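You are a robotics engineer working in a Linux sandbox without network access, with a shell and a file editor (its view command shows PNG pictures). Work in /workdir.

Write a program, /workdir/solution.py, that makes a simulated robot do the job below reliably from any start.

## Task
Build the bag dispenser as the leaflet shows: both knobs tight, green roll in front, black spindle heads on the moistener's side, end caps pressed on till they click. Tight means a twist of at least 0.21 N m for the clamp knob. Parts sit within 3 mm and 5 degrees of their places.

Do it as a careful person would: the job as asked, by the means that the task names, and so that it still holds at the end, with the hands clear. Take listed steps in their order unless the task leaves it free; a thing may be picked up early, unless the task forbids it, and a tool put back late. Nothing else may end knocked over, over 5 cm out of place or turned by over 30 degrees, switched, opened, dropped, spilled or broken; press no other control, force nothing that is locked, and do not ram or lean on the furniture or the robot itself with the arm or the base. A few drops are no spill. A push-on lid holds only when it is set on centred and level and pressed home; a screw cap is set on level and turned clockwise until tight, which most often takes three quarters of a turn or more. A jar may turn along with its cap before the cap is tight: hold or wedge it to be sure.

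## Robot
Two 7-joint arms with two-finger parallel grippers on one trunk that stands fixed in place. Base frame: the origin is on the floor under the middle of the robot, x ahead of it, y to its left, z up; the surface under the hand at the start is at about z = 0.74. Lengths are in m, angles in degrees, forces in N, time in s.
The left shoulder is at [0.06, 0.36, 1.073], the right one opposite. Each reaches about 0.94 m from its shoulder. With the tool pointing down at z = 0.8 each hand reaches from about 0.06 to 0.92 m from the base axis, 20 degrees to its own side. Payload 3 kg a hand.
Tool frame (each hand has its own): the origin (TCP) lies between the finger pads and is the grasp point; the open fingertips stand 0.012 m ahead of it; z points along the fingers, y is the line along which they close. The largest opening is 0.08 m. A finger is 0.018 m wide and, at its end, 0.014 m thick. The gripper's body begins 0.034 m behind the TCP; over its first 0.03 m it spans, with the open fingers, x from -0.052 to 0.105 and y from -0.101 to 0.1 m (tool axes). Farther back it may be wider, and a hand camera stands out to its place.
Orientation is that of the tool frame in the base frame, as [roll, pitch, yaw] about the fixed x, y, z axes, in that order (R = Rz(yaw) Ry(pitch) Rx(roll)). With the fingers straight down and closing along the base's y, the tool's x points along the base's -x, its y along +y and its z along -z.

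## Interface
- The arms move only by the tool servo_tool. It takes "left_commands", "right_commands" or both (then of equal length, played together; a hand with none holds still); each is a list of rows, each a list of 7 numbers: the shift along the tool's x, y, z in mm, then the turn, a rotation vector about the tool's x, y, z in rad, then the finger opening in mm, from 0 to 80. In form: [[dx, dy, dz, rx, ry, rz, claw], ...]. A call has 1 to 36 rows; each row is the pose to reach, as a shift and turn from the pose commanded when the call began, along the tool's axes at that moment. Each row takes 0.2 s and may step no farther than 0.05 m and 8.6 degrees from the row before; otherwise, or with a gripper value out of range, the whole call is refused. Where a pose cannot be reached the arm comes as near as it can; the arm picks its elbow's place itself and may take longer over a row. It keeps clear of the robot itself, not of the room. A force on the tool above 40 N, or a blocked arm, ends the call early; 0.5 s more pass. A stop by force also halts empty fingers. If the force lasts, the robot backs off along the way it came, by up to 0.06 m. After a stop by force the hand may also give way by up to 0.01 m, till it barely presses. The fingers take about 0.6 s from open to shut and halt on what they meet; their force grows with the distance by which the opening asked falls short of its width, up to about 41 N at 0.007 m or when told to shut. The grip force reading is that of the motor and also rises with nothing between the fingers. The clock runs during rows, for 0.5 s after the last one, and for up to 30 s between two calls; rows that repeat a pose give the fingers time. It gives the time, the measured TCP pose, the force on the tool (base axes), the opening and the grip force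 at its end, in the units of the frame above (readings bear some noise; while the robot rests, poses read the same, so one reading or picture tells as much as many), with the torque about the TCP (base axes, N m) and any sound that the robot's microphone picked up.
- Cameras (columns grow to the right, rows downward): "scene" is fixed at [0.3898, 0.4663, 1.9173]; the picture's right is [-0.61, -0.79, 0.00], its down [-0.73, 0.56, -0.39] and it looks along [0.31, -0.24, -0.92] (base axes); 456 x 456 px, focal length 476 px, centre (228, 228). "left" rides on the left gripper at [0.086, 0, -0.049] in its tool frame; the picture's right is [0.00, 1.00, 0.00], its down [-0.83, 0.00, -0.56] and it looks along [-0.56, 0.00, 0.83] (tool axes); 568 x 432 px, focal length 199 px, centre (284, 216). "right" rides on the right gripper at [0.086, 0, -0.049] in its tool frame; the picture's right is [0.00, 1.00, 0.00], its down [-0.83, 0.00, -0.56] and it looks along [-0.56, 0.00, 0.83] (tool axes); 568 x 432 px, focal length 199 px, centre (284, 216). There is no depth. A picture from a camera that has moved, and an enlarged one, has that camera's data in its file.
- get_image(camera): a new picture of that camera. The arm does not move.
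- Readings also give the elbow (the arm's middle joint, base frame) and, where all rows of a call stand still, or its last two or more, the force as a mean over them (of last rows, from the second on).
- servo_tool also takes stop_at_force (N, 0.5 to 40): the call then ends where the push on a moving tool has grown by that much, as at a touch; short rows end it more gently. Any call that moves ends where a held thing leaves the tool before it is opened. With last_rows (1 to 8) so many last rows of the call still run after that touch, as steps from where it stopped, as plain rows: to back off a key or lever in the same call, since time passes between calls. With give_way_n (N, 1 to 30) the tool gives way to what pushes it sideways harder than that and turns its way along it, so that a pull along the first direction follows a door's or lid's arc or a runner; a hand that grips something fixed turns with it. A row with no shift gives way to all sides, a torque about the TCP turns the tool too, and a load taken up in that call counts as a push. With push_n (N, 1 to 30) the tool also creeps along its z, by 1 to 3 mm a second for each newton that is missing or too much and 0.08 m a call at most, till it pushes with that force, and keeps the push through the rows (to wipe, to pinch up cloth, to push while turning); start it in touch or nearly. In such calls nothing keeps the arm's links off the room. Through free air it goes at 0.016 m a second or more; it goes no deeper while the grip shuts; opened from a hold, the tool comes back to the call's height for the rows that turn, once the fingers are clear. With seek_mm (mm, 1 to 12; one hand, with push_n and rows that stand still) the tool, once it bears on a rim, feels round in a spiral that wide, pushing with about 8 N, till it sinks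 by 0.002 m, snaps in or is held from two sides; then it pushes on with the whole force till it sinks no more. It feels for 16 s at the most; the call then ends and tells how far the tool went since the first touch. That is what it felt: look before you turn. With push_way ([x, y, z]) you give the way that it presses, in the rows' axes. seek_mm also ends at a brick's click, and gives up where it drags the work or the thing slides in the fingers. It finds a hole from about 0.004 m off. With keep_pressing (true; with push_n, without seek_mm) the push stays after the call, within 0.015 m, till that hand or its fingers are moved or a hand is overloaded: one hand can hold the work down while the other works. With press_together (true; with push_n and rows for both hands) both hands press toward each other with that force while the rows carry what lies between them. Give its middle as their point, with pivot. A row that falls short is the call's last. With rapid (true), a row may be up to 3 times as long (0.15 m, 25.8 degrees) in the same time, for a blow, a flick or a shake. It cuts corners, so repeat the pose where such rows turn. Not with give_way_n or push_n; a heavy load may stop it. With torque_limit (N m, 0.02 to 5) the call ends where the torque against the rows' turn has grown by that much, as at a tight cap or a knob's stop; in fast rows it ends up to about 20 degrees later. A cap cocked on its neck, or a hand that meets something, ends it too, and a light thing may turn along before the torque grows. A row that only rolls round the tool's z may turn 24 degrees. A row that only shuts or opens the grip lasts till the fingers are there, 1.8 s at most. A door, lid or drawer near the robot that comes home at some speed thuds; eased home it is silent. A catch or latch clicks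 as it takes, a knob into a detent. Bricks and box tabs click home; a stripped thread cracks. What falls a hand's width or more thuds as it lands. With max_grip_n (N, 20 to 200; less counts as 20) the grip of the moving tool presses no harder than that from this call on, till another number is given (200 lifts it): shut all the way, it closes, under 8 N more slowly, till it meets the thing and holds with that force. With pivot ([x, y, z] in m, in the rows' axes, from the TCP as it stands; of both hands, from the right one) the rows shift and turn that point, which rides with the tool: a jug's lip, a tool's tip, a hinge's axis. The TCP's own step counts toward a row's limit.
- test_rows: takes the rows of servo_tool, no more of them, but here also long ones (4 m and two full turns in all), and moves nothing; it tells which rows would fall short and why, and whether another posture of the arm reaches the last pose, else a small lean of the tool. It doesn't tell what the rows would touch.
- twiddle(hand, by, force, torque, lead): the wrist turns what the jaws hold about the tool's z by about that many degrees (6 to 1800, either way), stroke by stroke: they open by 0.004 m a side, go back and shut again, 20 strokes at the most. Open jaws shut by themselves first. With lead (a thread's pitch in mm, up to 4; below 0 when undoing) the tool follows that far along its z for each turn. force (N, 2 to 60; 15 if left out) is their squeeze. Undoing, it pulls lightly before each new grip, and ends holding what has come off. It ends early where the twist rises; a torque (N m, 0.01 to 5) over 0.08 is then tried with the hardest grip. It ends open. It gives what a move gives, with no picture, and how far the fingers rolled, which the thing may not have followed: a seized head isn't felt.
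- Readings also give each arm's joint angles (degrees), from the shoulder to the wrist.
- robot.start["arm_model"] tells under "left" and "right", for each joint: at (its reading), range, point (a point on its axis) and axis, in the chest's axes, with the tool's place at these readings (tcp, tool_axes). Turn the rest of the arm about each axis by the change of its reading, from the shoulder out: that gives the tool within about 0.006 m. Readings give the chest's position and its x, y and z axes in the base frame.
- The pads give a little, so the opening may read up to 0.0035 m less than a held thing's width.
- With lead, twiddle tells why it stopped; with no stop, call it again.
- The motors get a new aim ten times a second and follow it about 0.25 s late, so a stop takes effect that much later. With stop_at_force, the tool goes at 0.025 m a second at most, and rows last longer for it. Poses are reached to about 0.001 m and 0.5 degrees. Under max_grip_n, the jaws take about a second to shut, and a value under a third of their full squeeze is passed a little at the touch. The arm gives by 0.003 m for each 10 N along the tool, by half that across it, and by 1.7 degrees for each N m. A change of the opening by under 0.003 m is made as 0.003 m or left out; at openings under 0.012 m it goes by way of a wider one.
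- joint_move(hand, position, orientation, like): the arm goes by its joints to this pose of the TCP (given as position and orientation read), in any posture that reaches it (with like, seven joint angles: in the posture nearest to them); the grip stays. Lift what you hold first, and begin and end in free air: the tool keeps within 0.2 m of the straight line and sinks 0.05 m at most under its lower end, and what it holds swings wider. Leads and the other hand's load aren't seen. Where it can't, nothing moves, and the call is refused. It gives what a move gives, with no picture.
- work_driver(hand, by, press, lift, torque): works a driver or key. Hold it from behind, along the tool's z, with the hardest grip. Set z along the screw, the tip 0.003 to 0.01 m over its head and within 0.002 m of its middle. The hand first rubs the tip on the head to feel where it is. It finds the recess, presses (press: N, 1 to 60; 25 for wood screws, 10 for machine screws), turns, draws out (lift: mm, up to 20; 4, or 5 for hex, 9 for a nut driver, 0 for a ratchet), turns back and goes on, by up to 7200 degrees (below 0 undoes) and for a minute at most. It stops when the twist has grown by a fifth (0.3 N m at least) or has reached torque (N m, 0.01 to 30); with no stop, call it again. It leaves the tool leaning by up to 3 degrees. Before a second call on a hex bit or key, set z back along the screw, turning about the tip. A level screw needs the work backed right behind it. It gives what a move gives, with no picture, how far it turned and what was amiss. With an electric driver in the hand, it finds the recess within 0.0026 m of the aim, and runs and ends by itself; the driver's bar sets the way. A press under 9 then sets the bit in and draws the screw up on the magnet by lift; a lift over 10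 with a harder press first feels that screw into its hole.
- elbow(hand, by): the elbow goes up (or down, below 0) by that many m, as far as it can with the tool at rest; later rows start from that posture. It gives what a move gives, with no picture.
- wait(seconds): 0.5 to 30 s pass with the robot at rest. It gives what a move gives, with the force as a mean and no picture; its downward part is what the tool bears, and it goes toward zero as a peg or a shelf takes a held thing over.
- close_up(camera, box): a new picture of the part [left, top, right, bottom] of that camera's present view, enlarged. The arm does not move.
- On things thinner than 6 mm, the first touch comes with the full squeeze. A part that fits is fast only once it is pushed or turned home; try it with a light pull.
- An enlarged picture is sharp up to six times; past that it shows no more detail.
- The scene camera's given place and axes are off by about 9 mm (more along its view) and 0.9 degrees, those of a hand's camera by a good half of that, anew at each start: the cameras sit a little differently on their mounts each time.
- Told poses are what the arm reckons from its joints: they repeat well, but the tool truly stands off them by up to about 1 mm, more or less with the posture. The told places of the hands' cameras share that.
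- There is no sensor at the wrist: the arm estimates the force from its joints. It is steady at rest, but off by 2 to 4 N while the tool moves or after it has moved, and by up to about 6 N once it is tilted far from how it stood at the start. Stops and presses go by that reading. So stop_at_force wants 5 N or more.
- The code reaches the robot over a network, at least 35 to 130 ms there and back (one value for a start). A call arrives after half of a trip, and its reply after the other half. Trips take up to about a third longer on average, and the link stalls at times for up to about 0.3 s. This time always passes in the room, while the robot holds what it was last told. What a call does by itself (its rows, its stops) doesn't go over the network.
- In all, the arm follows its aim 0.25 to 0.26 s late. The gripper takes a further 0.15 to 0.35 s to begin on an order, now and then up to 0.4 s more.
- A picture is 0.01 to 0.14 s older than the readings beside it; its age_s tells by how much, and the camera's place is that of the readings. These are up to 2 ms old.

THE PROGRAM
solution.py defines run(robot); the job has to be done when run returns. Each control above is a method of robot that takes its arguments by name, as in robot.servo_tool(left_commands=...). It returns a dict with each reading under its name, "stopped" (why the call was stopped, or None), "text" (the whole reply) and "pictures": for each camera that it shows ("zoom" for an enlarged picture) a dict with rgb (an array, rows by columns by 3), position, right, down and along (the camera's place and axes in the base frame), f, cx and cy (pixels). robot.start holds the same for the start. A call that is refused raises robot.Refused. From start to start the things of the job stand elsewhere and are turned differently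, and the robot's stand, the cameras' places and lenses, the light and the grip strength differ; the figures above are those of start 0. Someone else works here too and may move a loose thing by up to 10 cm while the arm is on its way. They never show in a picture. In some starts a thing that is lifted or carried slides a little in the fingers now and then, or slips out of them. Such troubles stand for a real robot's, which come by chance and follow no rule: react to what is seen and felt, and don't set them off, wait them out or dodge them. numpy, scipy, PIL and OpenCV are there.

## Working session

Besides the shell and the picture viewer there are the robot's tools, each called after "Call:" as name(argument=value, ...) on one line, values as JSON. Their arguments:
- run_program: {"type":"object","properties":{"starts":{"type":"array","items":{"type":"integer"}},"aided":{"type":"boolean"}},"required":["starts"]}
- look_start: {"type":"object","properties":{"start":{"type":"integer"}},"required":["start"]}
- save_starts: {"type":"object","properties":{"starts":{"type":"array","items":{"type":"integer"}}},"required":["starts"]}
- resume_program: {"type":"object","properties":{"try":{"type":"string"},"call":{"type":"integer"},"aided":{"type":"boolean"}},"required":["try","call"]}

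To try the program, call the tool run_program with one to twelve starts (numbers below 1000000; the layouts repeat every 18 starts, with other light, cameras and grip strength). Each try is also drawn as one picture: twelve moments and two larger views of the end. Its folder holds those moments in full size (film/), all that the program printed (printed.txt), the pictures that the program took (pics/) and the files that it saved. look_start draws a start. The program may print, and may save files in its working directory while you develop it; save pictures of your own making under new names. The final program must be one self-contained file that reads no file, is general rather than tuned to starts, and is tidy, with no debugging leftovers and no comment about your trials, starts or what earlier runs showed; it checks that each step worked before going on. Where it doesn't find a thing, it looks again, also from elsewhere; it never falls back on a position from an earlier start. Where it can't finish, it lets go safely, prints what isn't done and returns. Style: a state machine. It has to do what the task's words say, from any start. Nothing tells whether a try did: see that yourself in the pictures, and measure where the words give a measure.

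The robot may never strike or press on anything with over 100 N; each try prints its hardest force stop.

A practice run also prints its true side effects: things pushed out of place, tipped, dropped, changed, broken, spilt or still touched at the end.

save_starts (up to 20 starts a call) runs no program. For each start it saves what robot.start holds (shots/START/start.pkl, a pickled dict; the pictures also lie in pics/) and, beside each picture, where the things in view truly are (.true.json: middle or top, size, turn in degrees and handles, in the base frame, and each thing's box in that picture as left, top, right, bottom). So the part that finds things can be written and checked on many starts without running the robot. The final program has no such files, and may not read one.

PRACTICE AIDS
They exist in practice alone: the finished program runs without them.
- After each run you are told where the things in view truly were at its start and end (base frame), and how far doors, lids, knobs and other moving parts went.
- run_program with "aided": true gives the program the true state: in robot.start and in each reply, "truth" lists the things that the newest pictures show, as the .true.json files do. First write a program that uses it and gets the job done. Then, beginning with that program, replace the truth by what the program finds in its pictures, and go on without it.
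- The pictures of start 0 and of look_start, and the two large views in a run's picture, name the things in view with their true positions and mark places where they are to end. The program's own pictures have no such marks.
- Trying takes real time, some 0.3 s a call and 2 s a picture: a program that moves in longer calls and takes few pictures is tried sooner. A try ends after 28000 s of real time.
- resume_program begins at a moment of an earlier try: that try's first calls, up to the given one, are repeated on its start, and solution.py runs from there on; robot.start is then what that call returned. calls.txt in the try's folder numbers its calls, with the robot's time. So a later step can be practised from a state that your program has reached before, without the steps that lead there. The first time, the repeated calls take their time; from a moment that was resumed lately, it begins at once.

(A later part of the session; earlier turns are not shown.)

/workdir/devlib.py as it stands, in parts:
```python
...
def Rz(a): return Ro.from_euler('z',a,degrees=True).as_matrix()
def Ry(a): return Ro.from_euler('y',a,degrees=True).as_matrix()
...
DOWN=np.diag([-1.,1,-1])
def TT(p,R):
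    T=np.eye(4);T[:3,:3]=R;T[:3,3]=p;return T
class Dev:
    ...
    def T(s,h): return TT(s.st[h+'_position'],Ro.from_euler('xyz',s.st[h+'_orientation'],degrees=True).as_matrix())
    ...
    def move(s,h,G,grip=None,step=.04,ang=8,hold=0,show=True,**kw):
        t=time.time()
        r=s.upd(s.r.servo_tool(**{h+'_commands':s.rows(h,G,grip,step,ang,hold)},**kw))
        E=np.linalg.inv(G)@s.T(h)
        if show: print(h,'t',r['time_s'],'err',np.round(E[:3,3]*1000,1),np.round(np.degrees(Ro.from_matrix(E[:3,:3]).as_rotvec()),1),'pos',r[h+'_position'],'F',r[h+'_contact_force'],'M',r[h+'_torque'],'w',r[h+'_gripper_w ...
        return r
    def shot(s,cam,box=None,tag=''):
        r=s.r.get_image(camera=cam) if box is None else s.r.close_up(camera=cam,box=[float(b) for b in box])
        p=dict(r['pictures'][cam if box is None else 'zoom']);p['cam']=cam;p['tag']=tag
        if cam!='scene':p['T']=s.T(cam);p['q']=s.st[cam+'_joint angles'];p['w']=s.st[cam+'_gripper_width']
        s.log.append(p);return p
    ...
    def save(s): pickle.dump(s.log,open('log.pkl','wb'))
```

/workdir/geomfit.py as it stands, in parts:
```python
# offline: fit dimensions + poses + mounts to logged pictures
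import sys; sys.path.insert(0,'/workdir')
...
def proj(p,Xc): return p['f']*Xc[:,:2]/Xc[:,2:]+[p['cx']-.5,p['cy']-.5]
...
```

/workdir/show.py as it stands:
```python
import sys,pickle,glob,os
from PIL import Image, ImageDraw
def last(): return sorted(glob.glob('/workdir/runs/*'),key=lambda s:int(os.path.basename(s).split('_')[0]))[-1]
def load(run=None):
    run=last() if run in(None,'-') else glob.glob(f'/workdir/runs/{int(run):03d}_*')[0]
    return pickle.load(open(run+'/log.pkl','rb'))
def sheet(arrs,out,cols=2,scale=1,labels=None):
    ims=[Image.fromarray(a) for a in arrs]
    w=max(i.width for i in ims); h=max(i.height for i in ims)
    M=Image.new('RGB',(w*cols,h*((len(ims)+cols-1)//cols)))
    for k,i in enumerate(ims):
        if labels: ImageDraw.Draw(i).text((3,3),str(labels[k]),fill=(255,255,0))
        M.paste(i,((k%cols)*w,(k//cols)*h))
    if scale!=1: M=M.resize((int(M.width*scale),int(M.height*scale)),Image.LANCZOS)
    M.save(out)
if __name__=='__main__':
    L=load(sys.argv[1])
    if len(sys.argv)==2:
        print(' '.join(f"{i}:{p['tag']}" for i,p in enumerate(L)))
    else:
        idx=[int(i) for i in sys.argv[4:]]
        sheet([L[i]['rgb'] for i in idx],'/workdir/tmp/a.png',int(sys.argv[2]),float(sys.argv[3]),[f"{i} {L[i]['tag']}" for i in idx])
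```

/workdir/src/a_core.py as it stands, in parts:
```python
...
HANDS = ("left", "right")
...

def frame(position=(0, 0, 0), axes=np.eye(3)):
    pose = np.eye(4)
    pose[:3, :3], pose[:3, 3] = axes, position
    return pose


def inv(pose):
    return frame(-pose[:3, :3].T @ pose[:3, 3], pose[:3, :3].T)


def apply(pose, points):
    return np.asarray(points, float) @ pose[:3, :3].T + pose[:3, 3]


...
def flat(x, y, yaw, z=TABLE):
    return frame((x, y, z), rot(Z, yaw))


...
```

View /workdir/tmp/a.png

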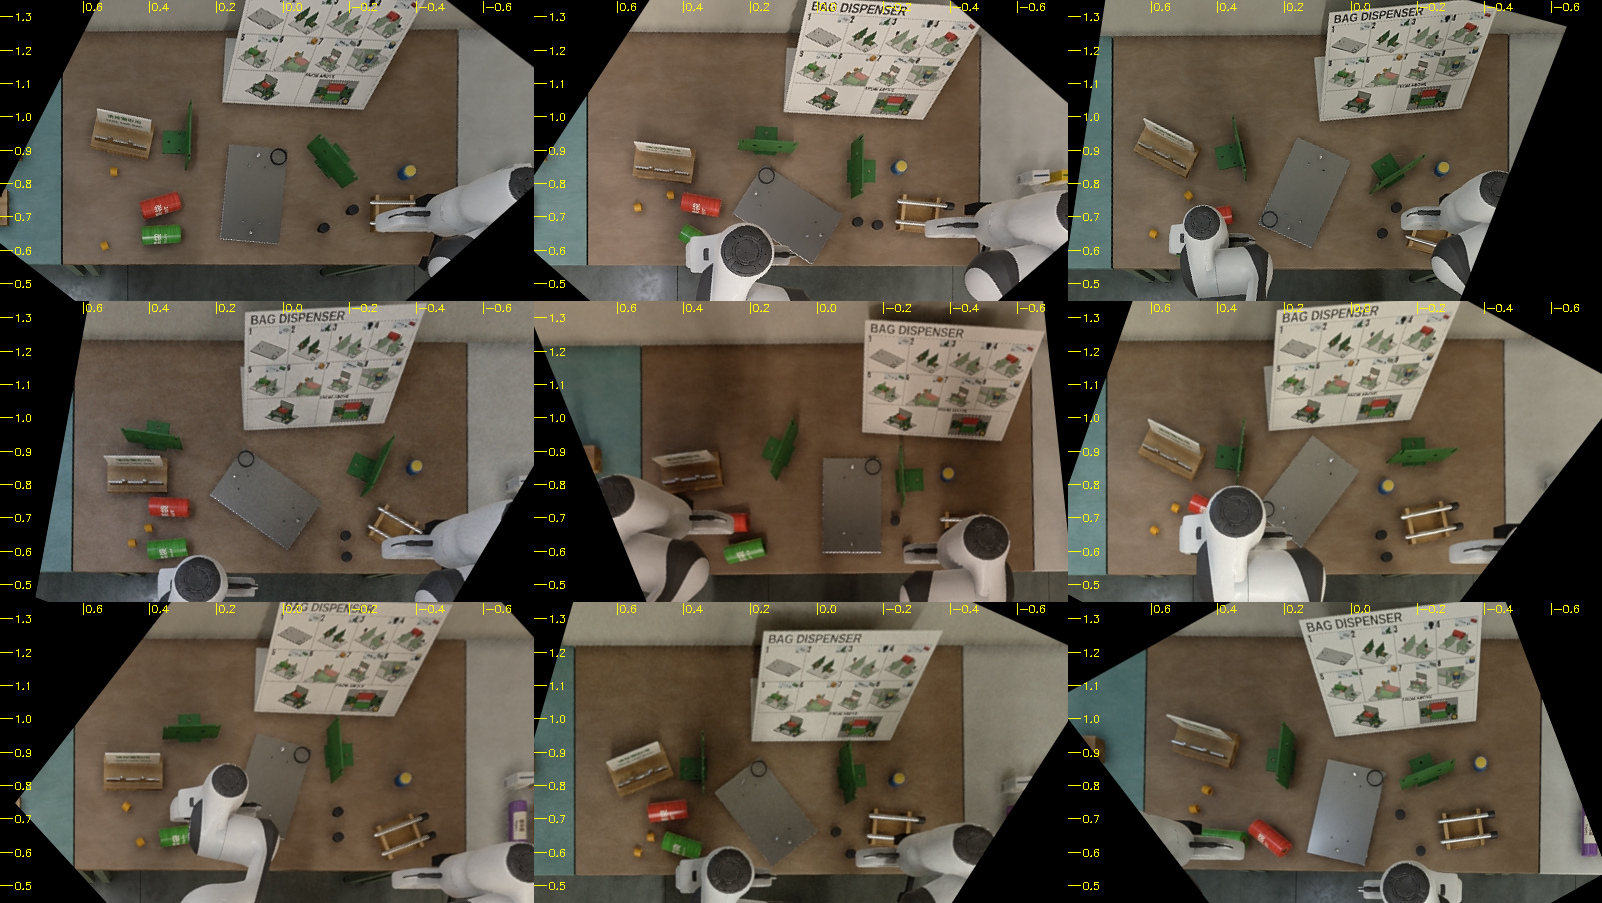

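View /workdir/tmp/b.png

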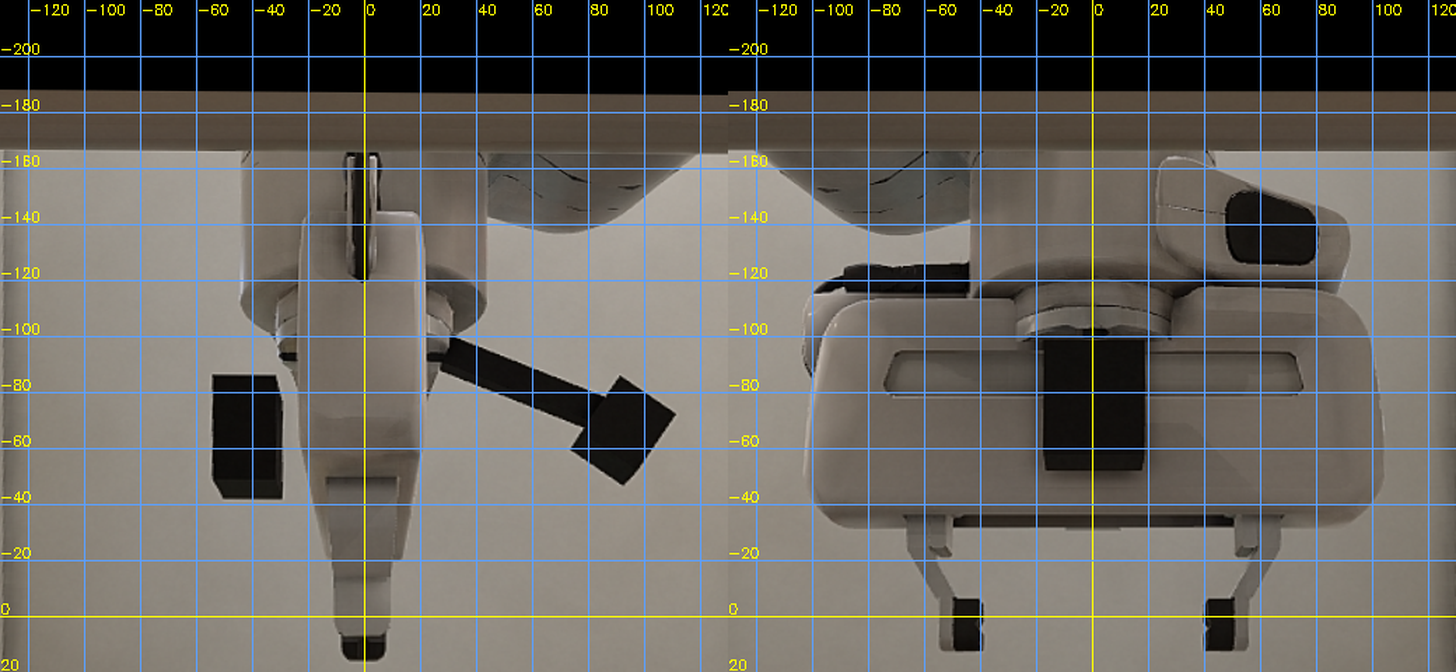

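```bash
cd /workdir
cat > exp4.py <<'EOF'
def run(robot):
    d=Dev(robot)
    def truth(n):
        r=robot.get_image(camera='scene');r2=robot.get_image(camera='right')
        for t in r['truth']+r2['truth']:
            if t['name']==n:return t
    def base():
        t=truth('dispenser base');return TT([*t['centre'][:2],.74],Rz(t['yaw']))
    def rep(B0):
        B=base();D=np.linalg.inv(B0)@B;a=np.degrees(np.arctan2(D[1,0],D[0,0]))
        c=np.linalg.solve(np.eye(2)-D[:2,:2],D[:2,3]) if abs(a)>1 else None
        print('   base',B[:2,3],'turn',round(a),'cor',c);return B
    h='right'
    def stroke(B,s,ang,a,lift,pull=0):
        P=B@TT([s*.115,0,.025],np.eye(3));G0=TT(P[:3,3],Rz(20)@DOWN);G=np.linalg.inv(B)@G0
        d.move(h,TT([0,0,.09],np.eye(3))@G0,hold=1,grip=30,show=False)
        d.move(h,G0,step=.02,hold=1,show=False);d.move(h,G0,hold=3,grip=0,show=False)
        U=TT([0,0,lift],np.eye(3));d.move(h,U@G0,hold=1)
        for k in (1,2,3):
            B2=B@TT([-s*a,0,0],Rz(ang*k/3))@TT([s*a+pull*k/3,0,0],np.eye(3))
            d.move(h,U@B2@G,step=.01)
        d.move(h,B2@G,hold=1,show=False)
        d.move(h,d.T(h),hold=3,grip=30,show=False);d.move(h,TT([0,0,.1],np.eye(3))@d.T(h),show=False)
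        return rep(B)
    B=base()
    B=stroke(B,-1,0,.19,0,-.03)
    B=stroke(B,-1,-24,.19,0)
    B=stroke(B,-1,36,.142,0.003)
    B=stroke(B,-1,-12,.142,0.003,-.10)
    B=stroke(B,1,-20,.19,0)
    B=stroke(B,1,20,.142,0.003)
    d.move(h,TT([.55,-.3,1.],DOWN))
    h='left'
    K=TT([.927,.5015,.74],Rz(-12))
    G=K@TT([-.04,0,.031],Ry(-25)@DOWN)
    d.move(h,TT([.7,.5,.95],DOWN),grip=0)
    d.move(h,TT([-.03,0,.08],np.eye(3))@G,hold=1)
    d.move(h,TT([0,0,.01],np.eye(3))@G,hold=1);d.shot(h,tag='block')
    d.move(h,TT([0,0,-.01],np.eye(3))@G,stop_at_force=10)
    d.move(h,TT([-.03,0,0],np.eye(3))@d.T(h),push_n=15,step=.005)
    d.shot(h,tag='block')
    d.move(h,TT([-.05,0,.1],np.eye(3))@d.T(h))
    d.save()
EOF
cat devlib.py exp4.py > solution.py
```

```text
(no output)
```

Call:
run_program(starts=[0], aided=true)

```text
start 0: the program ran to its end; ended at 93 s after 83 calls; force stops 4, the hardest at 40 N; side effects: none; picture: runs/008_start0/film.png
truly, at the start (base frame, m): dispenser base middle [0.756, 0.109, 0.754], turned -5.0 degrees; dispenser cheek middle [0.857, -0.126, 0.782], turned -49.0 degrees; dispenser cheek middle [0.913, 0.34, 0.782], turned 88.0 degrees; green produce roll middle [0.632, 0.389, 0.765], turned -177.0 degrees; roll spindle middle [0.664, -0.306, 0.766], turned -178.0 degrees; red produce roll middle [0.717, 0.39, 0.765], turned -164.0 degrees; roll spindle middle [0.724, -0.306, 0.766], turned -178.0 degrees; tongue bar middle [0.9, 0.507, 0.771], turned -102.0 degrees; notice plate middle [0.954, 0.496, 0.785], turned -102.0 degrees; finger moistener middle [0.816, -0.339, 0.756], turned -91.0 degrees; clamp knob middle [0.651, -0.091, 0.755], turned -1.0 degrees; clamp knob middle [0.704, -0.175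, 0.755], turned -112.0 degrees; end cap middle [0.601, 0.556, 0.751], turned -156.0 degrees; end cap middle [0.823, 0.528, 0.751], turned -178.0 degrees; spindle rest middle [0.694, -0.294, 0.754], turned -90.0 degrees
truly, at the end (base frame, m): dispenser base middle [0.712, 0.038, 0.754], turned 19.0 degrees; dispenser cheek middle [0.857, -0.126, 0.782], turned -49.0 degrees; dispenser cheek middle [0.913, 0.34, 0.782], turned 88.0 degrees; green produce roll middle [0.632, 0.389, 0.765], turned -177.0 degrees; roll spindle middle [0.664, -0.306, 0.766], turned -178.0 degrees; red produce roll middle [0.717, 0.39, 0.765], turned -164.0 degrees; roll spindle middle [0.724, -0.306, 0.766], turned -178.0 degrees; tongue bar middle [0.897, 0.508, 0.771], turned -102.0 degrees; notice plate middle [0.955, 0.496, 0.785], turned -102.0 degrees; finger moistener middle [0.816, -0.339, 0.756], turned -91.0 degrees; clamp knob middle [0.66, -0.107, 0.755], turned 2.0 degrees; clamp knob middle [0.704, -0.175, 0.755], turned -112.0 degrees; end cap middle [0.823, 0.528, 0.751], turned -178.0 degrees; plate block middle [0.927, 0.502, 0.75], turned -102.0 degrees; spindle rest middle [0.694, -0.294, 0.754], turned -90.0 degrees; figure one tile middle [0.682, 0.879, 0.78], turned -90.0 degrees
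 -0.07] w 0.0 31.6 q [30.0, 75.8, 2.2, 28.9, -2.1, 75.1, 15.2] None None [] 0.55
   base [0.712 0.038] turn 0 cor None
right t 72.5 err [  70.4   -4.  -154.1] [-0.1 -0.3  4.6] pos [0.7559, 0.0476, 0.9221] F [0.7, 0.0, 1.1] M [-0.05, -0.19, 0.04] w 0.0 31.8 q [29.7, 71.0, 2.2, 26.7, -2.0, 82.0, 15.4] None None [] 0.41
right t 73.3 err [  72.3  -25.2 -151.2] [-0.2 -0.4 10.8] pos [0.7561, 0.0481, 0.9192] F [0.3, -0.1, 1.5] M [-0.08, -0.06, 0.13] w 0.0 31.9 q [29.7, 71.1, 2.2, 26.8, -2.1, 81.6, 14.9] None None [] 0.44
right t 74.1 err [  76.4  -45.6 -148.8] [-0.1 -0.5 17.4] pos [0.7561, 0.0491, 0.9168] F [0.1, -0.9, 0.6] M [0.03, -0.24, 0.09] w 0.0 32.1 q [29.9, 70.6, 1.9, 28.1, -1.8, 80.7, 14.9] None None [] 0.45
right t 74.9 err [  82.9  -65.  -145.5] [-0.1 -0.5 23.6] pos [0.7557, 0.0504, 0.9135] F [0.1, -0.9, 0.7] M [0.02, -0.14, -0.18] w 0.0 31.6 q [30.0, 71.0, 1.9, 28.0, -1.8, 80.5, 14.5] None None [] 0.57
   base [0.712 0.038] turn 0 cor None
right t 82.7 err [-0.9  0.7  0.1] [ 0.3  0.1 -0.2] pos [0.5509, -0.2993, 0.9999] F [0.4, 0.7, 0.6] M [-0.09, -0.02, -0.14] w 0.03 0.1 q [16.9, -3.9, -9.8, 134.3, -1.3, 49.6, 7.9] None None [] 1.71
left t 85.5 err [-0.5  0.   0.1] [-0.   0.4  0.1] pos [0.7005, 0.5, 0.9499] F [-0.5, -0.1, -0.4] M [-0.14, -0.07, -0.01] w 0.0 32.3 q [-27.5, 26.9, 17.2, 100.8, -9.6, 54.1, -6.5] None None [] 1.17
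left t 87.3 err [-0.4  0.1 -0.7] [-0.1 -0.3 -0.1] pos [0.858, 0.5099, 0.8518] F [-1.3, -0.2, -0.6] M [-0.08, -0.19, -0.08] w 0.0 31.6 q [-27.1, 56.3, 20.7, 76.2, -10.2, 27.2, -22.4] None None [] 0.86
left t 88.5 err [-3.7 -0.2 -5.4] [-0.  -0.6 -0. ] pos [0.8889, 0.5094, 0.7875] F [-2.7, -0.8, 7.8] M [-0.24, -0.23, -0.22] w 0.0 32.1 q [-22.9, 70.9, 19.3, 58.3, -10.2, 29.7, -24.1] None None [] 0.79
left t 89.8 err [-12.3  -0.2 -23.6] [-0.1 -0.7  0.1] pos [0.889, 0.5094, 0.7876] F [-1.9, 0.5, 0.9] M [-0.23, -0.13, -0.14] w 0.0 32.4 q [-22.8, 70.8, 19.2, 58.4, -10.1, 29.6, -24.1] stopped in row 1 (left hand): the force on the tool changed by as much as was asked; the commanded pose now lies on the row's line, as far along as the tool got None [] 1.07
left t 91.6 err [ 0.4  0.6 20.5] [ 0.2  0.7 -0.1] pos [0.8675, 0.5082, 0.769] F [0.0, 0.7, 0.3] M [-0.15, -0.01, -0.11] w 0.0 32.0 q [-24.3, 68.1, 18.9, 66.6, -10.3, 25.0, -23.8] None None [] 1.61
left t 93.0 err [ 1.1 -0.7  0.5] [ 0.  0. -0.] pos [0.8166, 0.5077, 0.8681] F [-1.3, 0.5, 0.4] M [-0.17, -0.12, 0.0] w 0.0 32.1 q [-30.5, 47.5, 21.7, 90.3, -8.7, 22.5, -23.0] None None [] 0.94
```

```bash
cd /workdir; R=$(ls -d runs/* | tail -1); sed -e 's/ q \[[^]]*\]//' -e 's/None None.*//' $R/printed.txt | cut -c1-220 | head -32
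```

```text
right t 7.2 err [ 0.2  0.6 -0.2] [ 0.  -0.1  0.4] pos [0.641, 0.1195, 0.7652] F [-1.9, 2.0, 1.0] M [-0.33, -0.25, 0.07] w 0.0074 41.0 
right t 8.0 err [-4.5 -4.4  0.2] [-0.  -0.1 -0. ] pos [0.6372, 0.1173, 0.7648] F [13.0, 2.6, -0.7] M [-0.17, -0.13, -0.06] w 0.0074 40.7 
right t 9.0 err [-0.  -3.2  1.6] [-0.   0.1  0.2] pos [0.6226, 0.1178, 0.7634] F [12.9, -6.7, 0.6] M [0.27, 0.31, -0.15] w 0.0076 40.6 
right t 10.0 err [1.6 0.7 1.8] [-0.   0.4  0.2] pos [0.6098, 0.1217, 0.7632] F [9.2, -8.7, 0.5] M [-0.01, 0.05, -0.19] w 0.0076 40.7 
   base [0.73  0.114] turn -1 cor [0.14238133 1.51030898]
right t 19.8 err [-0.7 -0.9 -0.1] [ 0.   0.3 -0.1] pos [0.6166, 0.1254, 0.7651] F [0.7, -4.4, 5.0] M [-0.19, -0.07, -0.04] w 0.0074 40.7 
right t 21.0 err [ 11.6 -32.1   2.7] [ 0.   0.6 -5.5] pos [0.6183, 0.1341, 0.7623] F [0.8, 1.5, 1.5] M [-0.09, -0.04, -0.06] w 0.0074 41.1 stopped in row 3 (right hand): the force on the tool passed its limit at 40 N (th
right t 22.2 err [ 19.5 -64.9   3.9] [  0.1   1.  -10.5] pos [0.6212, 0.1423, 0.7611] F [1.3, 2.5, 1.5] M [-0.08, 0.21, -0.12] w 0.0076 41.0 stopped in row 4 (right hand): the force on the tool passed its limit at 40 N (
right t 23.3 err [  24.6 -102.9    4. ] [  0.    1.  -16.6] pos [0.6231, 0.1457, 0.761] F [0.8, 0.8, 0.9] M [-0.19, 0.01, -0.15] w 0.0074 40.7 stopped in row 3 (right hand): the force on the tool passed its limit at 40 N
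   base [0.732 0.126] turn -4 cor [ 0.17423694 -0.0044479 ]
right t 32.5 err [ 0.2 -0.8  3. ] [-0.   0.1  0.1] pos [0.6188, 0.1451, 0.765] F [1.0, -2.9, -2.6] M [-0.27, -0.08, -0.02] w 0.0074 40.5 
right t 34.3 err [0.4 1.4 2.4] [-0.2 -0.1 -0.2] pos [0.6139, 0.0933, 0.7656] F [-0.4, 0.6, -11.1] M [-0.01, 0.08, 0.18] w 0.0074 41.2 
right t 36.1 err [-0.8 -1.  -5. ] [-0.7 -0.1  0.1] pos [0.6237, 0.039, 0.773] F [2.9, 0.6, -13.4] M [0.0, 0.35, 0.25] w 0.0076 41.3 
right t 37.9 err [-0.   0.7 -0.8] [-0.1  0.3  0. ] pos [0.6403, -0.0109, 0.7688] F [0.7, 3.8, -12.3] M [-0.11, 0.27, -0.08] w 0.0076 41.2 
   base [0.746 0.038] turn 34 cor [0.15228942 0.00542314]
right t 48.2 err [-0.1 -0.9  2.9] [ 0.   0.2 -0.1] pos [0.6413, -0.0096, 0.7651] F [4.5, -3.2, -4.3] M [0.27, 0.15, -0.1] w 0.0074 41.3 
right t 49.6 err [-1.1  0.2  1. ] [ 0.  -0.1  0.3] pos [0.6039, -0.003, 0.767] F [8.5, 0.6, -6.4] M [0.42, 0.12, -0.17] w 0.0074 41.3 
right t 50.7 err [-11.   -4.9  -4.1] [-0.1 -0.2 -1.7] pos [0.5764, 0.004, 0.7721] F [2.0, -0.7, 1.2] M [0.08, 0.14, -0.14] w 0.0 28.0 stopped in row 4 (right hand): the held thing left the tool; the commanded pose is now
right t 52.5 err [-0.1  0.6  0.3] [0.  0.  0.1] pos [0.5265, 0.0221, 0.7677] F [0.7, -0.4, 1.2] M [-0.07, 0.13, -0.07] w 0.0 28.6 
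   base [0.712 0.038] turn -5 cor [0.14283834 0.36261625]
right t 62.0 err [ 72.9  11.5 -89.7] [-0.1  0.1  2.8] pos [0.7483, 0.0613, 0.8547] F [0.6, -0.2, 1.4] M [-0.21, -0.08, 0.01] w 0.0 32.1 
right t 62.8 err [ 74.6  37.7 -89. ] [-0.1  0.  -3.9] pos [0.749, 0.0608, 0.854] F [0.4, 0.5, 1.5] M [-0.22, -0.07, 0.05] w 0.0 32.0 
right t 63.7 err [ 78.2  61.9 -87.4] [ -0.1  -0.2 -10.5] pos [0.751, 0.0587, 0.8524] F [0.1, 0.5, 1.7] M [-0.21, -0.08, -0.07] w 0.0 32.0 
right t 64.7 err [ 82.8  81.3 -81.1] [ -0.1  -0.1 -15.9] pos [0.7545, 0.0521, 0.8461] F [-0.6, 1.2, 1.6] M [-0.17, -0.12, -0.07] w 0.0 31.6 
   base [0.712 0.038] turn 0 cor None
right t 72.5 err [  70.4   -4.  -154.1] [-0.1 -0.3  4.6] pos [0.7559, 0.0476, 0.9221] F [0.7, 0.0, 1.1] M [-0.05, -0.19, 0.04] w 0.0 31.8 
right t 73.3 err [  72.3  -25.2 -151.2] [-0.2 -0.4 10.8] pos [0.7561, 0.0481, 0.9192] F [0.3, -0.1, 1.5] M [-0.08, -0.06, 0.13] w 0.0 31.9 
right t 74.1 err [  76.4  -45.6 -148.8] [-0.1 -0.5 17.4] pos [0.7561, 0.0491, 0.9168] F [0.1, -0.9, 0.6] M [0.03, -0.24, 0.09] w 0.0 32.1 
right t 74.9 err [  82.9  -65.  -145.5] [-0.1 -0.5 23.6] pos [0.7557, 0.0504, 0.9135] F [0.1, -0.9, 0.7] M [0.02, -0.14, -0.18] w 0.0 31.6 
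   base [0.712 0.038] turn 0 cor None
right t 82.7 err [-0.9  0.7  0.1] [ 0.3  0.1 -0.2] pos [0.5509, -0.2993, 0.9999] F [0.4, 0.7, 0.6] M [-0.09, -0.02, -0.14] w 0.03 0.1 
left t 85.5 err [-0.5  0.   0.1] [-0.   0.4  0.1] pos [0.7005, 0.5, 0.9499] F [-0.5, -0.1, -0.4] M [-0.14, -0.07, -0.01] w 0.0 32.3 
```

```bash
cd /workdir
cat > pl.py <<'EOF'
import json,numpy as np,cv2,heapq,time,sys
from scipy.ndimage import distance_transform_edt
def truth(s):
    T={}
    for c in ['scene','left','right']:
        for t in json.load(open(f'/workdir/shots/{s}/pics/000_{c}.true.json'))['things']:T[(t['name'],tuple(t['centre']))]=t
    return list(T.values())
def rect(c,yaw,x0,x1,y0,y1):
    a=np.radians(yaw);R=np.array([[np.cos(a),-np.sin(a)],[np.sin(a),np.cos(a)]])
    return np.array([[x0,y0],[x1,y0],[x1,y1],[x0,y1]])@R.T+c[:2]
def polys(T,skip=()):
    P=[]
    for t in T:
        n,c,y=t['name'],np.array(t['centre']),t['yaw']
        if any(k in n for k in skip):continue
        if 'cheek' in n:P+=[rect(c,y,-.031,-.026,-.083,.083),rect(c,y,-.042,.042,-.034,.034)]
        elif 'produce' in n:P.append(rect(c,y,-.026,.026,-.056,.056))
        elif 'roll spindle' in n:P.append(rect(c,y,-.012,.012,-.083,.083))
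        elif 'rest' in n:P.append(rect(c,y,-.055,.055,-.052,.052))
        elif 'tongue' in n:P.append(rect(c,y,-.088,.088,-.023,.078))
        elif n in('clamp knob','end cap','finger moistener'):r=t['size'][0]/2;P.append(rect(c,y,-r,r,-r,r))
    return P
RES=.004;X0,Y0=.35,-.6
def plan(P,b,edge=.55,margin=.012):
    occ=np.zeros((200,330),np.uint8)
    for p in P:cv2.fillConvexPoly(occ,np.round((p-[X0,Y0])[:,::-1]/RES).astype(np.int32),1)
    occ[int((.96-X0)/RES):]=1
    dist=distance_transform_edt(1-occ)*RES
    o=np.array([(x,y) for x in np.linspace(-.142,.142,21) for y in np.linspace(-.088,.088,13) if abs(x)>.14 or abs(y)>.085])
    rem=(-90-b[2]+180)%360-180;N=72
    def pose(x,y,t):
        c,s=np.cos(t),np.sin(t);q=o@np.array([[c,s],[-s,c]])+[x-X0,y-Y0]
        i=np.round(q/RES).astype(int);return dist[i[:,0].clip(0,199),i[:,1].clip(0,329)].min()
    t0=np.radians(b[2]);c0=pose(b[0],b[1],t0);m=min(margin,c0-.001)
    heap=[(0,0,0,b[0],b[1],t0,0,None,None)];seen={};k=0
    while heap:
        f,g,_,x,y,t,s,mv,par=heapq.heappop(heap)
        if mv=='goal':
            path=[]
            while par:path.append(par[0]);par=par[1]
            return g,path[::-1],len(seen)
        key=(round(x/.008),round(y/.008),round(np.degrees(t)/2.5)%144,s)
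        if key in seen:continue
        seen[key]=1;node=((x,y,t,s,mv),par)
        err=(-90-np.degrees(t)+180)%360-180
        if abs(err)<3 and x>edge+.09 and np.hypot(x+.012,.36-y)<.785 and y<.14:
            k+=1;gg=g+3*np.hypot(x-.665,.6*(y-.04));heapq.heappush(heap,(gg,gg,k,x,y,t,s,'goal',node))
        for s2 in(1,-1):
            for mv2 in((1,0),(-1,0),(0,1),(0,-1)):
                t2=t+np.radians(5)*mv2[1];ax=x-s2*.145*np.cos(t)+.015*mv2[0]*np.cos(t);ay=y-s2*.145*np.sin(t)+.015*mv2[0]*np.sin(t)
                x2,y2=ax+s2*.145*np.cos(t2),ay+s2*.145*np.sin(t2)
                if x2<edge+.03 or ax-.088*abs(np.sin(t2))<edge+.004 or abs(y2)>.3:continue
                hx,hy=x2+s2*.115*np.cos(t2),y2+s2*.115*np.sin(t2)
                if np.hypot(hx-.06,abs(hy)-.36)>.84:continue
                c=pose(x2,y2,t2)
                if c<m:continue
                g2=g+(.015 if mv2[0] else .022)*(1+3*max(0,.03-c)/.02)+.4*(s2!=s)+.03*(mv2!=mv)
                e2=abs((-90-np.degrees(t2)+180)%360-180)
                k+=1;heapq.heappush(heap,(g2+e2*.0044+max(0,np.hypot(x2-.665,y2-.04)-.05)*.0,g2,k,x2,y2,t2,s2,mv2,node))
    return None,None,len(seen)
if __name__=='__main__':
  for s in range(18):
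    T=truth(s);b=[t for t in T if 'base' in t['name']][0];b=(*b['centre'][:2],b['yaw'])
    for skip in((),('knob',),('knob','produce'),('knob','cheek')):
        t=time.time();g,path,n=plan(polys(T,skip),b)
        if path:
            seq=[]
            for p in path[1:]:
                if seq and seq[-1][:2]==[p[3],p[4]]:seq[-1][2]+=1
                else:seq.append([p[3],p[4],1])
            print(s,b,skip,round(g,2),'grips',1+sum(a[0]!=c[0] for a,c in zip(seq,seq[1:])),'segs',len(seq),'end',np.round(path[-1][:2],3),n,round(time.time()-t,1));break
        print(s,b,skip,'none',n,round(time.time()-t,1))
EOF
python3 pl.py
```

```text
0 (0.756, 0.109, -5.0) () 1.75 grips 2 segs 5 end [0.663 0.102] 8035 2.6
1 (0.703, 0.084, 57.0) () 3.31 grips 2 segs 16 end [0.664 0.078] 10604 3.2
2 (0.773, 0.158, 156.0) () 1.92 grips 2 segs 6 end [0.642 0.131] 10461 3.4
3 (0.769, 0.058, 55.0) () 2.07 grips 2 segs 7 end [0.652 0.06 ] 21139 7.6
4 (0.757, 0.093, 148.0) () 1.94 grips 2 segs 5 end [0.653 0.129] 9761 3.4
5 (0.751, -0.103, -1.0) () 1.46 grips 2 segs 4 end [ 0.665 -0.029] 2703 0.8
6 (0.697, 0.053, -121.0) () 1.1 grips 2 segs 2 end [0.67  0.052] 219 0.1
7 (0.731, 0.119, -99.0) () 0.66 grips 1 segs 1 end [0.706 0.121] 266 0.1
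8 (0.781, 0.031, 161.0) () 2.8 grips 3 segs 12 end [0.665 0.032] 6017 1.6
9 (0.792, 0.141, 142.0) () 2.16 grips 2 segs 7 end [0.654 0.139] 21611 6.9
10 (0.799, 0.043, -17.0) () 2.26 grips 2 segs 7 end [0.699 0.04 ] 22070 7.1
11 (0.725, 0.092, -107.0) () 0.61 grips 1 segs 2 end [0.675 0.055] 128 0.1
12 (0.786, 0.093, -115.0) () 0.76 grips 1 segs 1 end [0.725 0.107] 174 0.1
13 (0.736, 0.156, 37.0) () 2.06 grips 2 segs 7 end [0.652 0.132] 9422 3.2
14 (0.802, 0.014, 95.0) () 4.02 grips 3 segs 16 end [0.7   0.047] 16492 5.9
15 (0.761, 0.071, -179.0) () none 2420 0.6
15 (0.761, 0.071, -179.0) ('knob',) none 2420 0.6
15 (0.761, 0.071, -179.0) ('knob', 'produce') none 7800 2.3
15 (0.761, 0.071, -179.0) ('knob', 'cheek') 1.33 grips 2 segs 3 end [0.655 0.028] 10349 3.9
16 (0.793, 0.034, -10.0) () 2.92 grips 4 segs 10 end [0.643 0.122] 5998 2.0
17 (0.722, 0.026, -12.0) () none 4255 1.2
17 (0.722, 0.026, -12.0) ('knob',) 1.84 grips 2 segs 6 end [0.641 0.019] 4773 1.4
```

```bash
cd /workdir
cat > exp5.py <<'EOF'
def run(robot):
    d=Dev(robot)
    def truth():
        r=robot.get_image(camera='left')
        print('   ',[(t['name'],t['centre'],t['yaw'],t['tilt']) for t in r['truth'] if t['name'] in('plate block','tongue bar','notice plate')])
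    h='left'
    K=TT([.927,.5015,.74],Rz(-12))
    G=K@TT([-.0275,0,.042],Ry(-20)@Rz(-90)@DOWN)
    d.move(h,TT([.7,.5,.95],Rz(-60)@DOWN),grip=30)
    d.move(h,TT([-.04,0,.08],np.eye(3))@G,hold=1)
    G=K@TT([-.0275,0,.045],Ry(-27)@Rz(-90)@DOWN)
    d.move(h,TT([-.01,0,.03],np.eye(3))@G,hold=1)
    d.move(h,G,hold=1,step=.01);truth();d.shot(h,tag='block')
    for k in (1,2,3,4):
        d.move(h,TT([-.015*k,0,0],np.eye(3))@G,hold=1,step=.005);truth()
    d.shot(h,tag='block')
    d.move(h,TT([-.01,0,.06],np.eye(3))@d.T(h));truth()
    d.save()
EOF
cat devlib.py exp5.py > solution.py
```

```text
(no output)
```

Call:
run_program(starts=[0], aided=true)

```text
start 0: the program ran to its end; ended at 17 s after 17 calls; force stops 0; side effects: none; picture: runs/009_start0/film.png
truly, at the start (base frame, m): dispenser base middle [0.756, 0.109, 0.754], turned -5.0 degrees; dispenser cheek middle [0.857, -0.126, 0.782], turned -49.0 degrees; dispenser cheek middle [0.913, 0.34, 0.782], turned 88.0 degrees; green produce roll middle [0.632, 0.389, 0.765], turned -177.0 degrees; roll spindle middle [0.664, -0.306, 0.766], turned -178.0 degrees; red produce roll middle [0.717, 0.39, 0.765], turned -164.0 degrees; roll spindle middle [0.724, -0.306, 0.766], turned -178.0 degrees; tongue bar middle [0.9, 0.507, 0.771], turned -102.0 degrees; notice plate middle [0.954, 0.496, 0.785], turned -102.0 degrees; finger moistener middle [0.816, -0.339, 0.756], turned -91.0 degrees; clamp knob middle [0.651, -0.091, 0.755], turned -1.0 degrees; clamp knob middle [0.704, -0.175, 0.755], turned -112.0 degrees; end cap middle [0.601, 0.556, 0.751], turned -156.0 degrees; end cap middle [0.823, 0.528, 0.751], turned -178.0 degrees; spindle rest middle [0.694, -0.294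, 0.754], turned -90.0 degrees
truly, at the end (base frame, m): dispenser base middle [0.756, 0.109, 0.754], turned -5.0 degrees; dispenser cheek middle [0.857, -0.126, 0.782], turned -49.0 degrees; dispenser cheek middle [0.913, 0.34, 0.782], turned 88.0 degrees; green produce roll middle [0.632, 0.389, 0.765], turned -177.0 degrees; roll spindle middle [0.664, -0.306, 0.766], turned -178.0 degrees; red produce roll middle [0.717, 0.39, 0.765], turned -164.0 degrees; roll spindle middle [0.724, -0.306, 0.766], turned -178.0 degrees; tongue bar middle [0.9, 0.507, 0.771], turned -102.0 degrees; notice plate middle [0.954, 0.496, 0.785], turned -102.0 degrees; finger moistener middle [0.816, -0.339, 0.756], turned -91.0 degrees; clamp knob middle [0.651, -0.091, 0.755], turned -1.0 degrees; clamp knob middle [0.704, -0.175, 0.755], turned -112.0 degrees; end cap middle [0.815, 0.529, 0.751], turned 180.0 degrees; plate block middle [0.927, 0.501, 0.75], turned -102.0 degrees; spindle rest middle [0.694, -0.294, 0.754], turned -90.0 degrees; figure one tile middle [0.682, 0.879, 0.78], turned -90.0 degrees
0.2  0.1 -0.3] pos [0.86, 0.5062, 0.8619] F [-1.0, 1.3, 1.3] M [-0.16, -0.04, -0.18] w 0.0295 0.1 q [-28.1, 57.8, 24.2, 70.7, -17.8, 37.3, -106.8] None None [] 1.27
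left t 7.5 err [0.  0.2 0.3] [-0.1 -0.   0.3] pos [0.8904, 0.5072, 0.8148] F [-1.3, -0.2, 0.5] M [0.03, -0.1, -0.1] w 0.0295 0.1 q [-26.9, 68.5, 25.3, 61.6, -17.7, 29.4, -110.6] None None [] 0.71
left t 9.1 err [ 0.2  0.2 -0.3] [-0.1  0.1 -0.2] pos [0.9002, 0.5074, 0.7854] F [-1.9, -0.4, 2.5] M [-0.11, 0.06, 0.05] w 0.0295 0.1 q [-24.5, 75.2, 24.7, 52.8, -17.4, 31.0, -111.3] None None [] 0.71
    [('tongue bar', [0.9, 0.507, 0.771], -102.0, 0), ('notice plate', [0.954, 0.496, 0.785], -102.0, 0), ('plate block', [0.927, 0.501, 0.75], -102.0, 0)]
left t 11.0 err [-0.2 -0.2 -0.1] [ 0.  -0.4  0. ] pos [0.8849, 0.5071, 0.785] F [-0.2, -0.4, 0.3] M [-0.07, -0.08, 0.05] w 0.0295 0.1 q [-26.9, 71.1, 25.0, 61.3, -17.8, 27.4, -111.0] None None [] 0.72
    [('tongue bar', [0.9, 0.507, 0.771], -102.0, 0), ('notice plate', [0.954, 0.496, 0.785], -102.0, 0), ('plate block', [0.927, 0.501, 0.75], -102.0, 0)]
left t 12.9 err [ 0.2  0.  -0.7] [ 0.   0.3 -0.1] pos [0.8699, 0.5075, 0.7856] F [-1.4, 0.6, -0.4] M [-0.14, -0.18, -0.01] w 0.0295 0.0 q [-28.2, 67.4, 24.1, 68.6, -18.5, 23.7, -109.3] None None [] 1.25
    [('tongue bar', [0.901, 0.507, 0.771], -102.0, 3), ('notice plate', [0.954, 0.496, 0.785], -102.0, 0), ('plate block', [0.927, 0.501, 0.75], -102.0, 0)]
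left t 14.4 err [-0.1  0.7  0.2] [ 0.2 -0.3  0.1] pos [0.8558, 0.507, 0.7851] F [-1.2, 0.3, -0.9] M [-0.13, -0.21, -0.01] w 0.0295 0.1 q [-29.9, 65.0, 24.6, 73.8, -18.7, 21.6, -109.5] None None [] 1.24
    [('tongue bar', [0.9, 0.507, 0.771], -102.0, 2), ('notice plate', [0.954, 0.496, 0.785], -102.0, 0), ('plate block', [0.927, 0.501, 0.75], -102.0, 0)]
left t 16.1 err [ 0.5 -0.   0.1] [-0.1  0.4 -0.1] pos [0.8402, 0.5077, 0.7849] F [-0.5, 1.9, 1.5] M [-0.35, -0.08, -0.12] w 0.0295 0.1 q [-30.8, 62.0, 23.7, 79.8, -19.3, 18.0, -108.0] None None [] 1.44
    [('tongue bar', [0.9, 0.507, 0.771], -102.0, 1), ('notice plate', [0.954, 0.496, 0.785], -102.0, 0), ('plate block', [0.927, 0.501, 0.75], -102.0, 0)]
left t 17.3 err [-0.6  0.2  0.6] [-0. -0.  0.] pos [0.8305, 0.507, 0.8444] F [-1.5, 0.4, -0.2] M [-0.09, -0.21, -0.08] w 0.0295 0.1 q [-33.5, 53.5, 25.9, 86.6, -18.6, 20.1, -107.2] None None [] 0.86
    [('tongue bar', [0.9, 0.507, 0.771], -102.0, 1), ('notice plate', [0.954, 0.496, 0.785], -102.0, 0), ('plate block', [0.927, 0.501, 0.75], -102.0, 0)]
```

```bash
cd /workdir; cat > exp5.py <<'EOF'
def run(robot):
    d=Dev(robot)
    def truth():
        r=robot.get_image(camera='left')
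        print('   ',[(t['name'],t['centre'],t['yaw'],t['tilt']) for t in r['truth'] if t['name'] in('plate block','tongue bar','notice plate')])
    h='left'
    K=TT([.838,.456,.74],Rz(0))
    G=K@TT([-.07,0,.02],Rz(0)@DOWN)
    d.move(h,TT([.7,.45,.95],DOWN),grip=0,show=False)
    d.move(h,TT([0,0,.08],np.eye(3))@G,hold=1,show=False)
    d.move(h,G,hold=1,step=.01,show=False);truth()
    for k in (1,2):
        d.move(h,TT([.02*k,0,0],np.eye(3))@G,step=.005,stop_at_force=20);truth()
    d.move(h,TT([-.01,0,.09],np.eye(3))@d.T(h),show=False)
EOF
cat devlib.py exp5.py > solution.py
```

```text
(no output)
```

Call:
run_program(starts=[10], aided=true)

```text
start 10: the program ran to its end; ended at 10 s after 9 calls; force stops 0; side effects: none; picture: runs/010_start10/film.png
truly, at the start (base frame, m): dispenser base middle [0.799, 0.043, 0.754], turned -17.0 degrees; dispenser cheek middle [0.894, -0.164, 0.782], turned -85.0 degrees; dispenser cheek middle [0.975, 0.287, 0.782], turned 2.0 degrees; green produce roll middle [0.646, 0.321, 0.765], turned -171.0 degrees; roll spindle middle [0.621, -0.359, 0.766], turned -156.0 degrees; red produce roll middle [0.725, 0.28, 0.765], turned -176.0 degrees; roll spindle middle [0.677, -0.338, 0.766], turned -156.0 degrees; tongue bar middle [0.81, 0.456, 0.771], turned -90.0 degrees; notice plate middle [0.866, 0.456, 0.785], turned -90.0 degrees; finger moistener middle [0.817, -0.351, 0.756], turned 139.0 degrees; clamp knob middle [0.643, -0.154, 0.755], turned -120.0 degrees; clamp knob middle [0.718, -0.153, 0.755], turned -79.0 degrees; end cap middle [0.629, 0.435, 0.751], turned -146.0 degrees; end cap middle [0.736, 0.476, 0.751], turned 143.0 degrees; plate block middle [0.838, 0.456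, 0.75], turned -90.0 degrees; spindle rest middle [0.644, -0.337, 0.754], turned -69.0 degrees
truly, at the end (base frame, m): dispenser base middle [0.799, 0.043, 0.754], turned -17.0 degrees; dispenser cheek middle [0.894, -0.164, 0.782], turned -85.0 degrees; dispenser cheek middle [0.975, 0.287, 0.782], turned 2.0 degrees; green produce roll middle [0.646, 0.321, 0.765], turned -171.0 degrees; roll spindle middle [0.621, -0.359, 0.766], turned -156.0 degrees; red produce roll middle [0.725, 0.28, 0.765], turned -176.0 degrees; roll spindle middle [0.677, -0.338, 0.766], turned -156.0 degrees; tongue bar middle [0.837, 0.456, 0.771], turned -90.0 degrees; notice plate middle [0.893, 0.455, 0.785], turned -90.0 degrees; finger moistener middle [0.817, -0.351, 0.756], turned 139.0 degrees; clamp knob middle [0.643, -0.154, 0.755], turned -120.0 degrees; clamp knob middle [0.718, -0.153, 0.755], turned -79.0 degrees; end cap middle [0.629, 0.435, 0.751], turned -146.0 degrees; end cap middle [0.736, 0.476, 0.751], turned 143.0 degrees; plate block middle [0.866, 0.456, 0.75], turned -90.0 degrees; spindle rest middle [0.644, -0.337, 0.754], turned -69.0 degrees
    [('tongue bar', [0.81, 0.456, 0.771], -90.0, 0), ('notice plate', [0.866, 0.456, 0.785], -90.0, 0), ('plate block', [0.838, 0.456, 0.75], -90.0, 0)]
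left t 7.4 err [-0.4  0.1  0.1] [ 0.3 -0.2 -0.3] pos [0.7884, 0.4561, 0.7599] F [-1.4, -0.4, 0.8] M [-0.09, -0.12, -0.05] w 0.0 31.1 q [-7.1, 57.8, -0.7, 75.9, 1.3, 46.3, -8.1] None None [] 1.06
    [('tongue bar', [0.819, 0.456, 0.771], -90.0, 0), ('notice plate', [0.874, 0.456, 0.785], -90.0, 0), ('plate block', [0.847, 0.456, 0.75], -90.0, 0)]
left t 9.0 err [ 0.7 -0.3 -0.7] [-0.1  0.2  0.3] pos [0.8073, 0.4557, 0.7607] F [-2.1, 0.2, 0.1] M [-0.07, -0.02, -0.01] w 0.0 31.9 q [-6.7, 62.0, -0.9, 67.6, 0.9, 50.7, -7.9] None None [] 1.66
    [('tongue bar', [0.837, 0.456, 0.771], -90.0, 0), ('notice plate', [0.893, 0.455, 0.786], -90.0, 0), ('plate block', [0.866, 0.456, 0.75], -90.0, 0)]
```

```bash
cd /workdir
cat > cs.py <<'EOF'
from geomfit import *
from pl import truth
import pickle, matplotlib; matplotlib.use('Agg'); import matplotlib.pyplot as plt
fig,ax=plt.subplots(1,2,figsize=(16,8))
col=dict(table='saddlebrown',base='gray',cheek='darkgreen',green='lime',red='red',cap='orange',knob='black',blue='blue',wood='gold',shaft='cyan',notice='magenta',head='purple')
for s in list(range(18))+[18,25,36,43]:
    st=pickle.load(open(f'shots/{s}/start.pkl','rb'));T=truth(s);rng=np.random.default_rng(0)
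    for h in HANDS:
        p=st['pictures'][h];C=frame(p['position'],np.array([p['right'],p['down'],p['along']]).T)
        def samp(P):
            Xc=apply(inv(C),np.array(P));uv=np.round(proj(p,Xc)).astype(int);ok=(uv[:,0]>40)&(uv[:,0]<528)&(uv[:,1]>0)&(uv[:,1]<265)
            return p['rgb'][uv[ok,1],uv[ok,0]].astype(float)+1
        tb=samp(np.c_[rng.uniform(.57,.9,3000),rng.uniform(-.4,.5,3000),np.full(3000,.74)]);ref=np.median(np.log(tb),0)
        if s<8:print(s,h,np.exp(ref).round())
        S={'table':tb[:25]}
        for t in T:
            F=flat(*t['centre'][:2],t['yaw']);n=t['name']
            def add(k,P):S[k]=np.vstack([S.get(k,np.zeros((0,3))),samp(apply(F,P))])
            if 'base' in n:add('base',np.c_[rng.uniform(-.12,.08,25),rng.uniform(-.07,.07,25),np.full(25,.008)])
            if 'cheek' in n:add('cheek',[[0,0,.005],[.01,.01,.005],[-.028,0,.04]])
            if 'green' in n:add('green',[[0,y,.026] for y in(-.04,-.03,.03,.04)])
            if 'red p' in n:add('red',[[0,y,.026] for y in(-.04,-.03,.03,.04)])
            if 'cap' in n:add('cap',[[0,0,.011]])
            if 'knob' in n:add('knob',[[0,0,.025]])
            if 'rest' in n:add('wood',[[0,0,.006],[.01,0,.006],[-.01,0,.006]])
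            if 'notice' in n:add('notice',[[.05,0,.045],[-.05,0,.045]])
        for k,v in S.items():
            l=np.log(v)-ref;a=l[:,0]-l[:,1];b=l[:,1]-l[:,2]
            ax[0].scatter(a,b,c=col[k],s=5);ax[1].scatter(a+b,l.mean(1),c=col[k],s=5)
ax[0].set_xlim(-1.5,1.5);ax[0].set_ylim(-.8,2);ax[1].set_xlim(-1,2);ax[0].grid();ax[1].grid();plt.tight_layout();plt.savefig('tmp/a.png',dpi=90)
EOF
python3 cs.py
```

```text
Traceback (most recent call last):
  File "/workdir/cs.py", line 3, in <module>
    import pickle, matplotlib; matplotlib.use('Agg'); import matplotlib.pyplot as plt
    ^^^^^^^^^^^^^^^^^^^^^^^^^
ModuleNotFoundError: No module named 'matplotlib'
```

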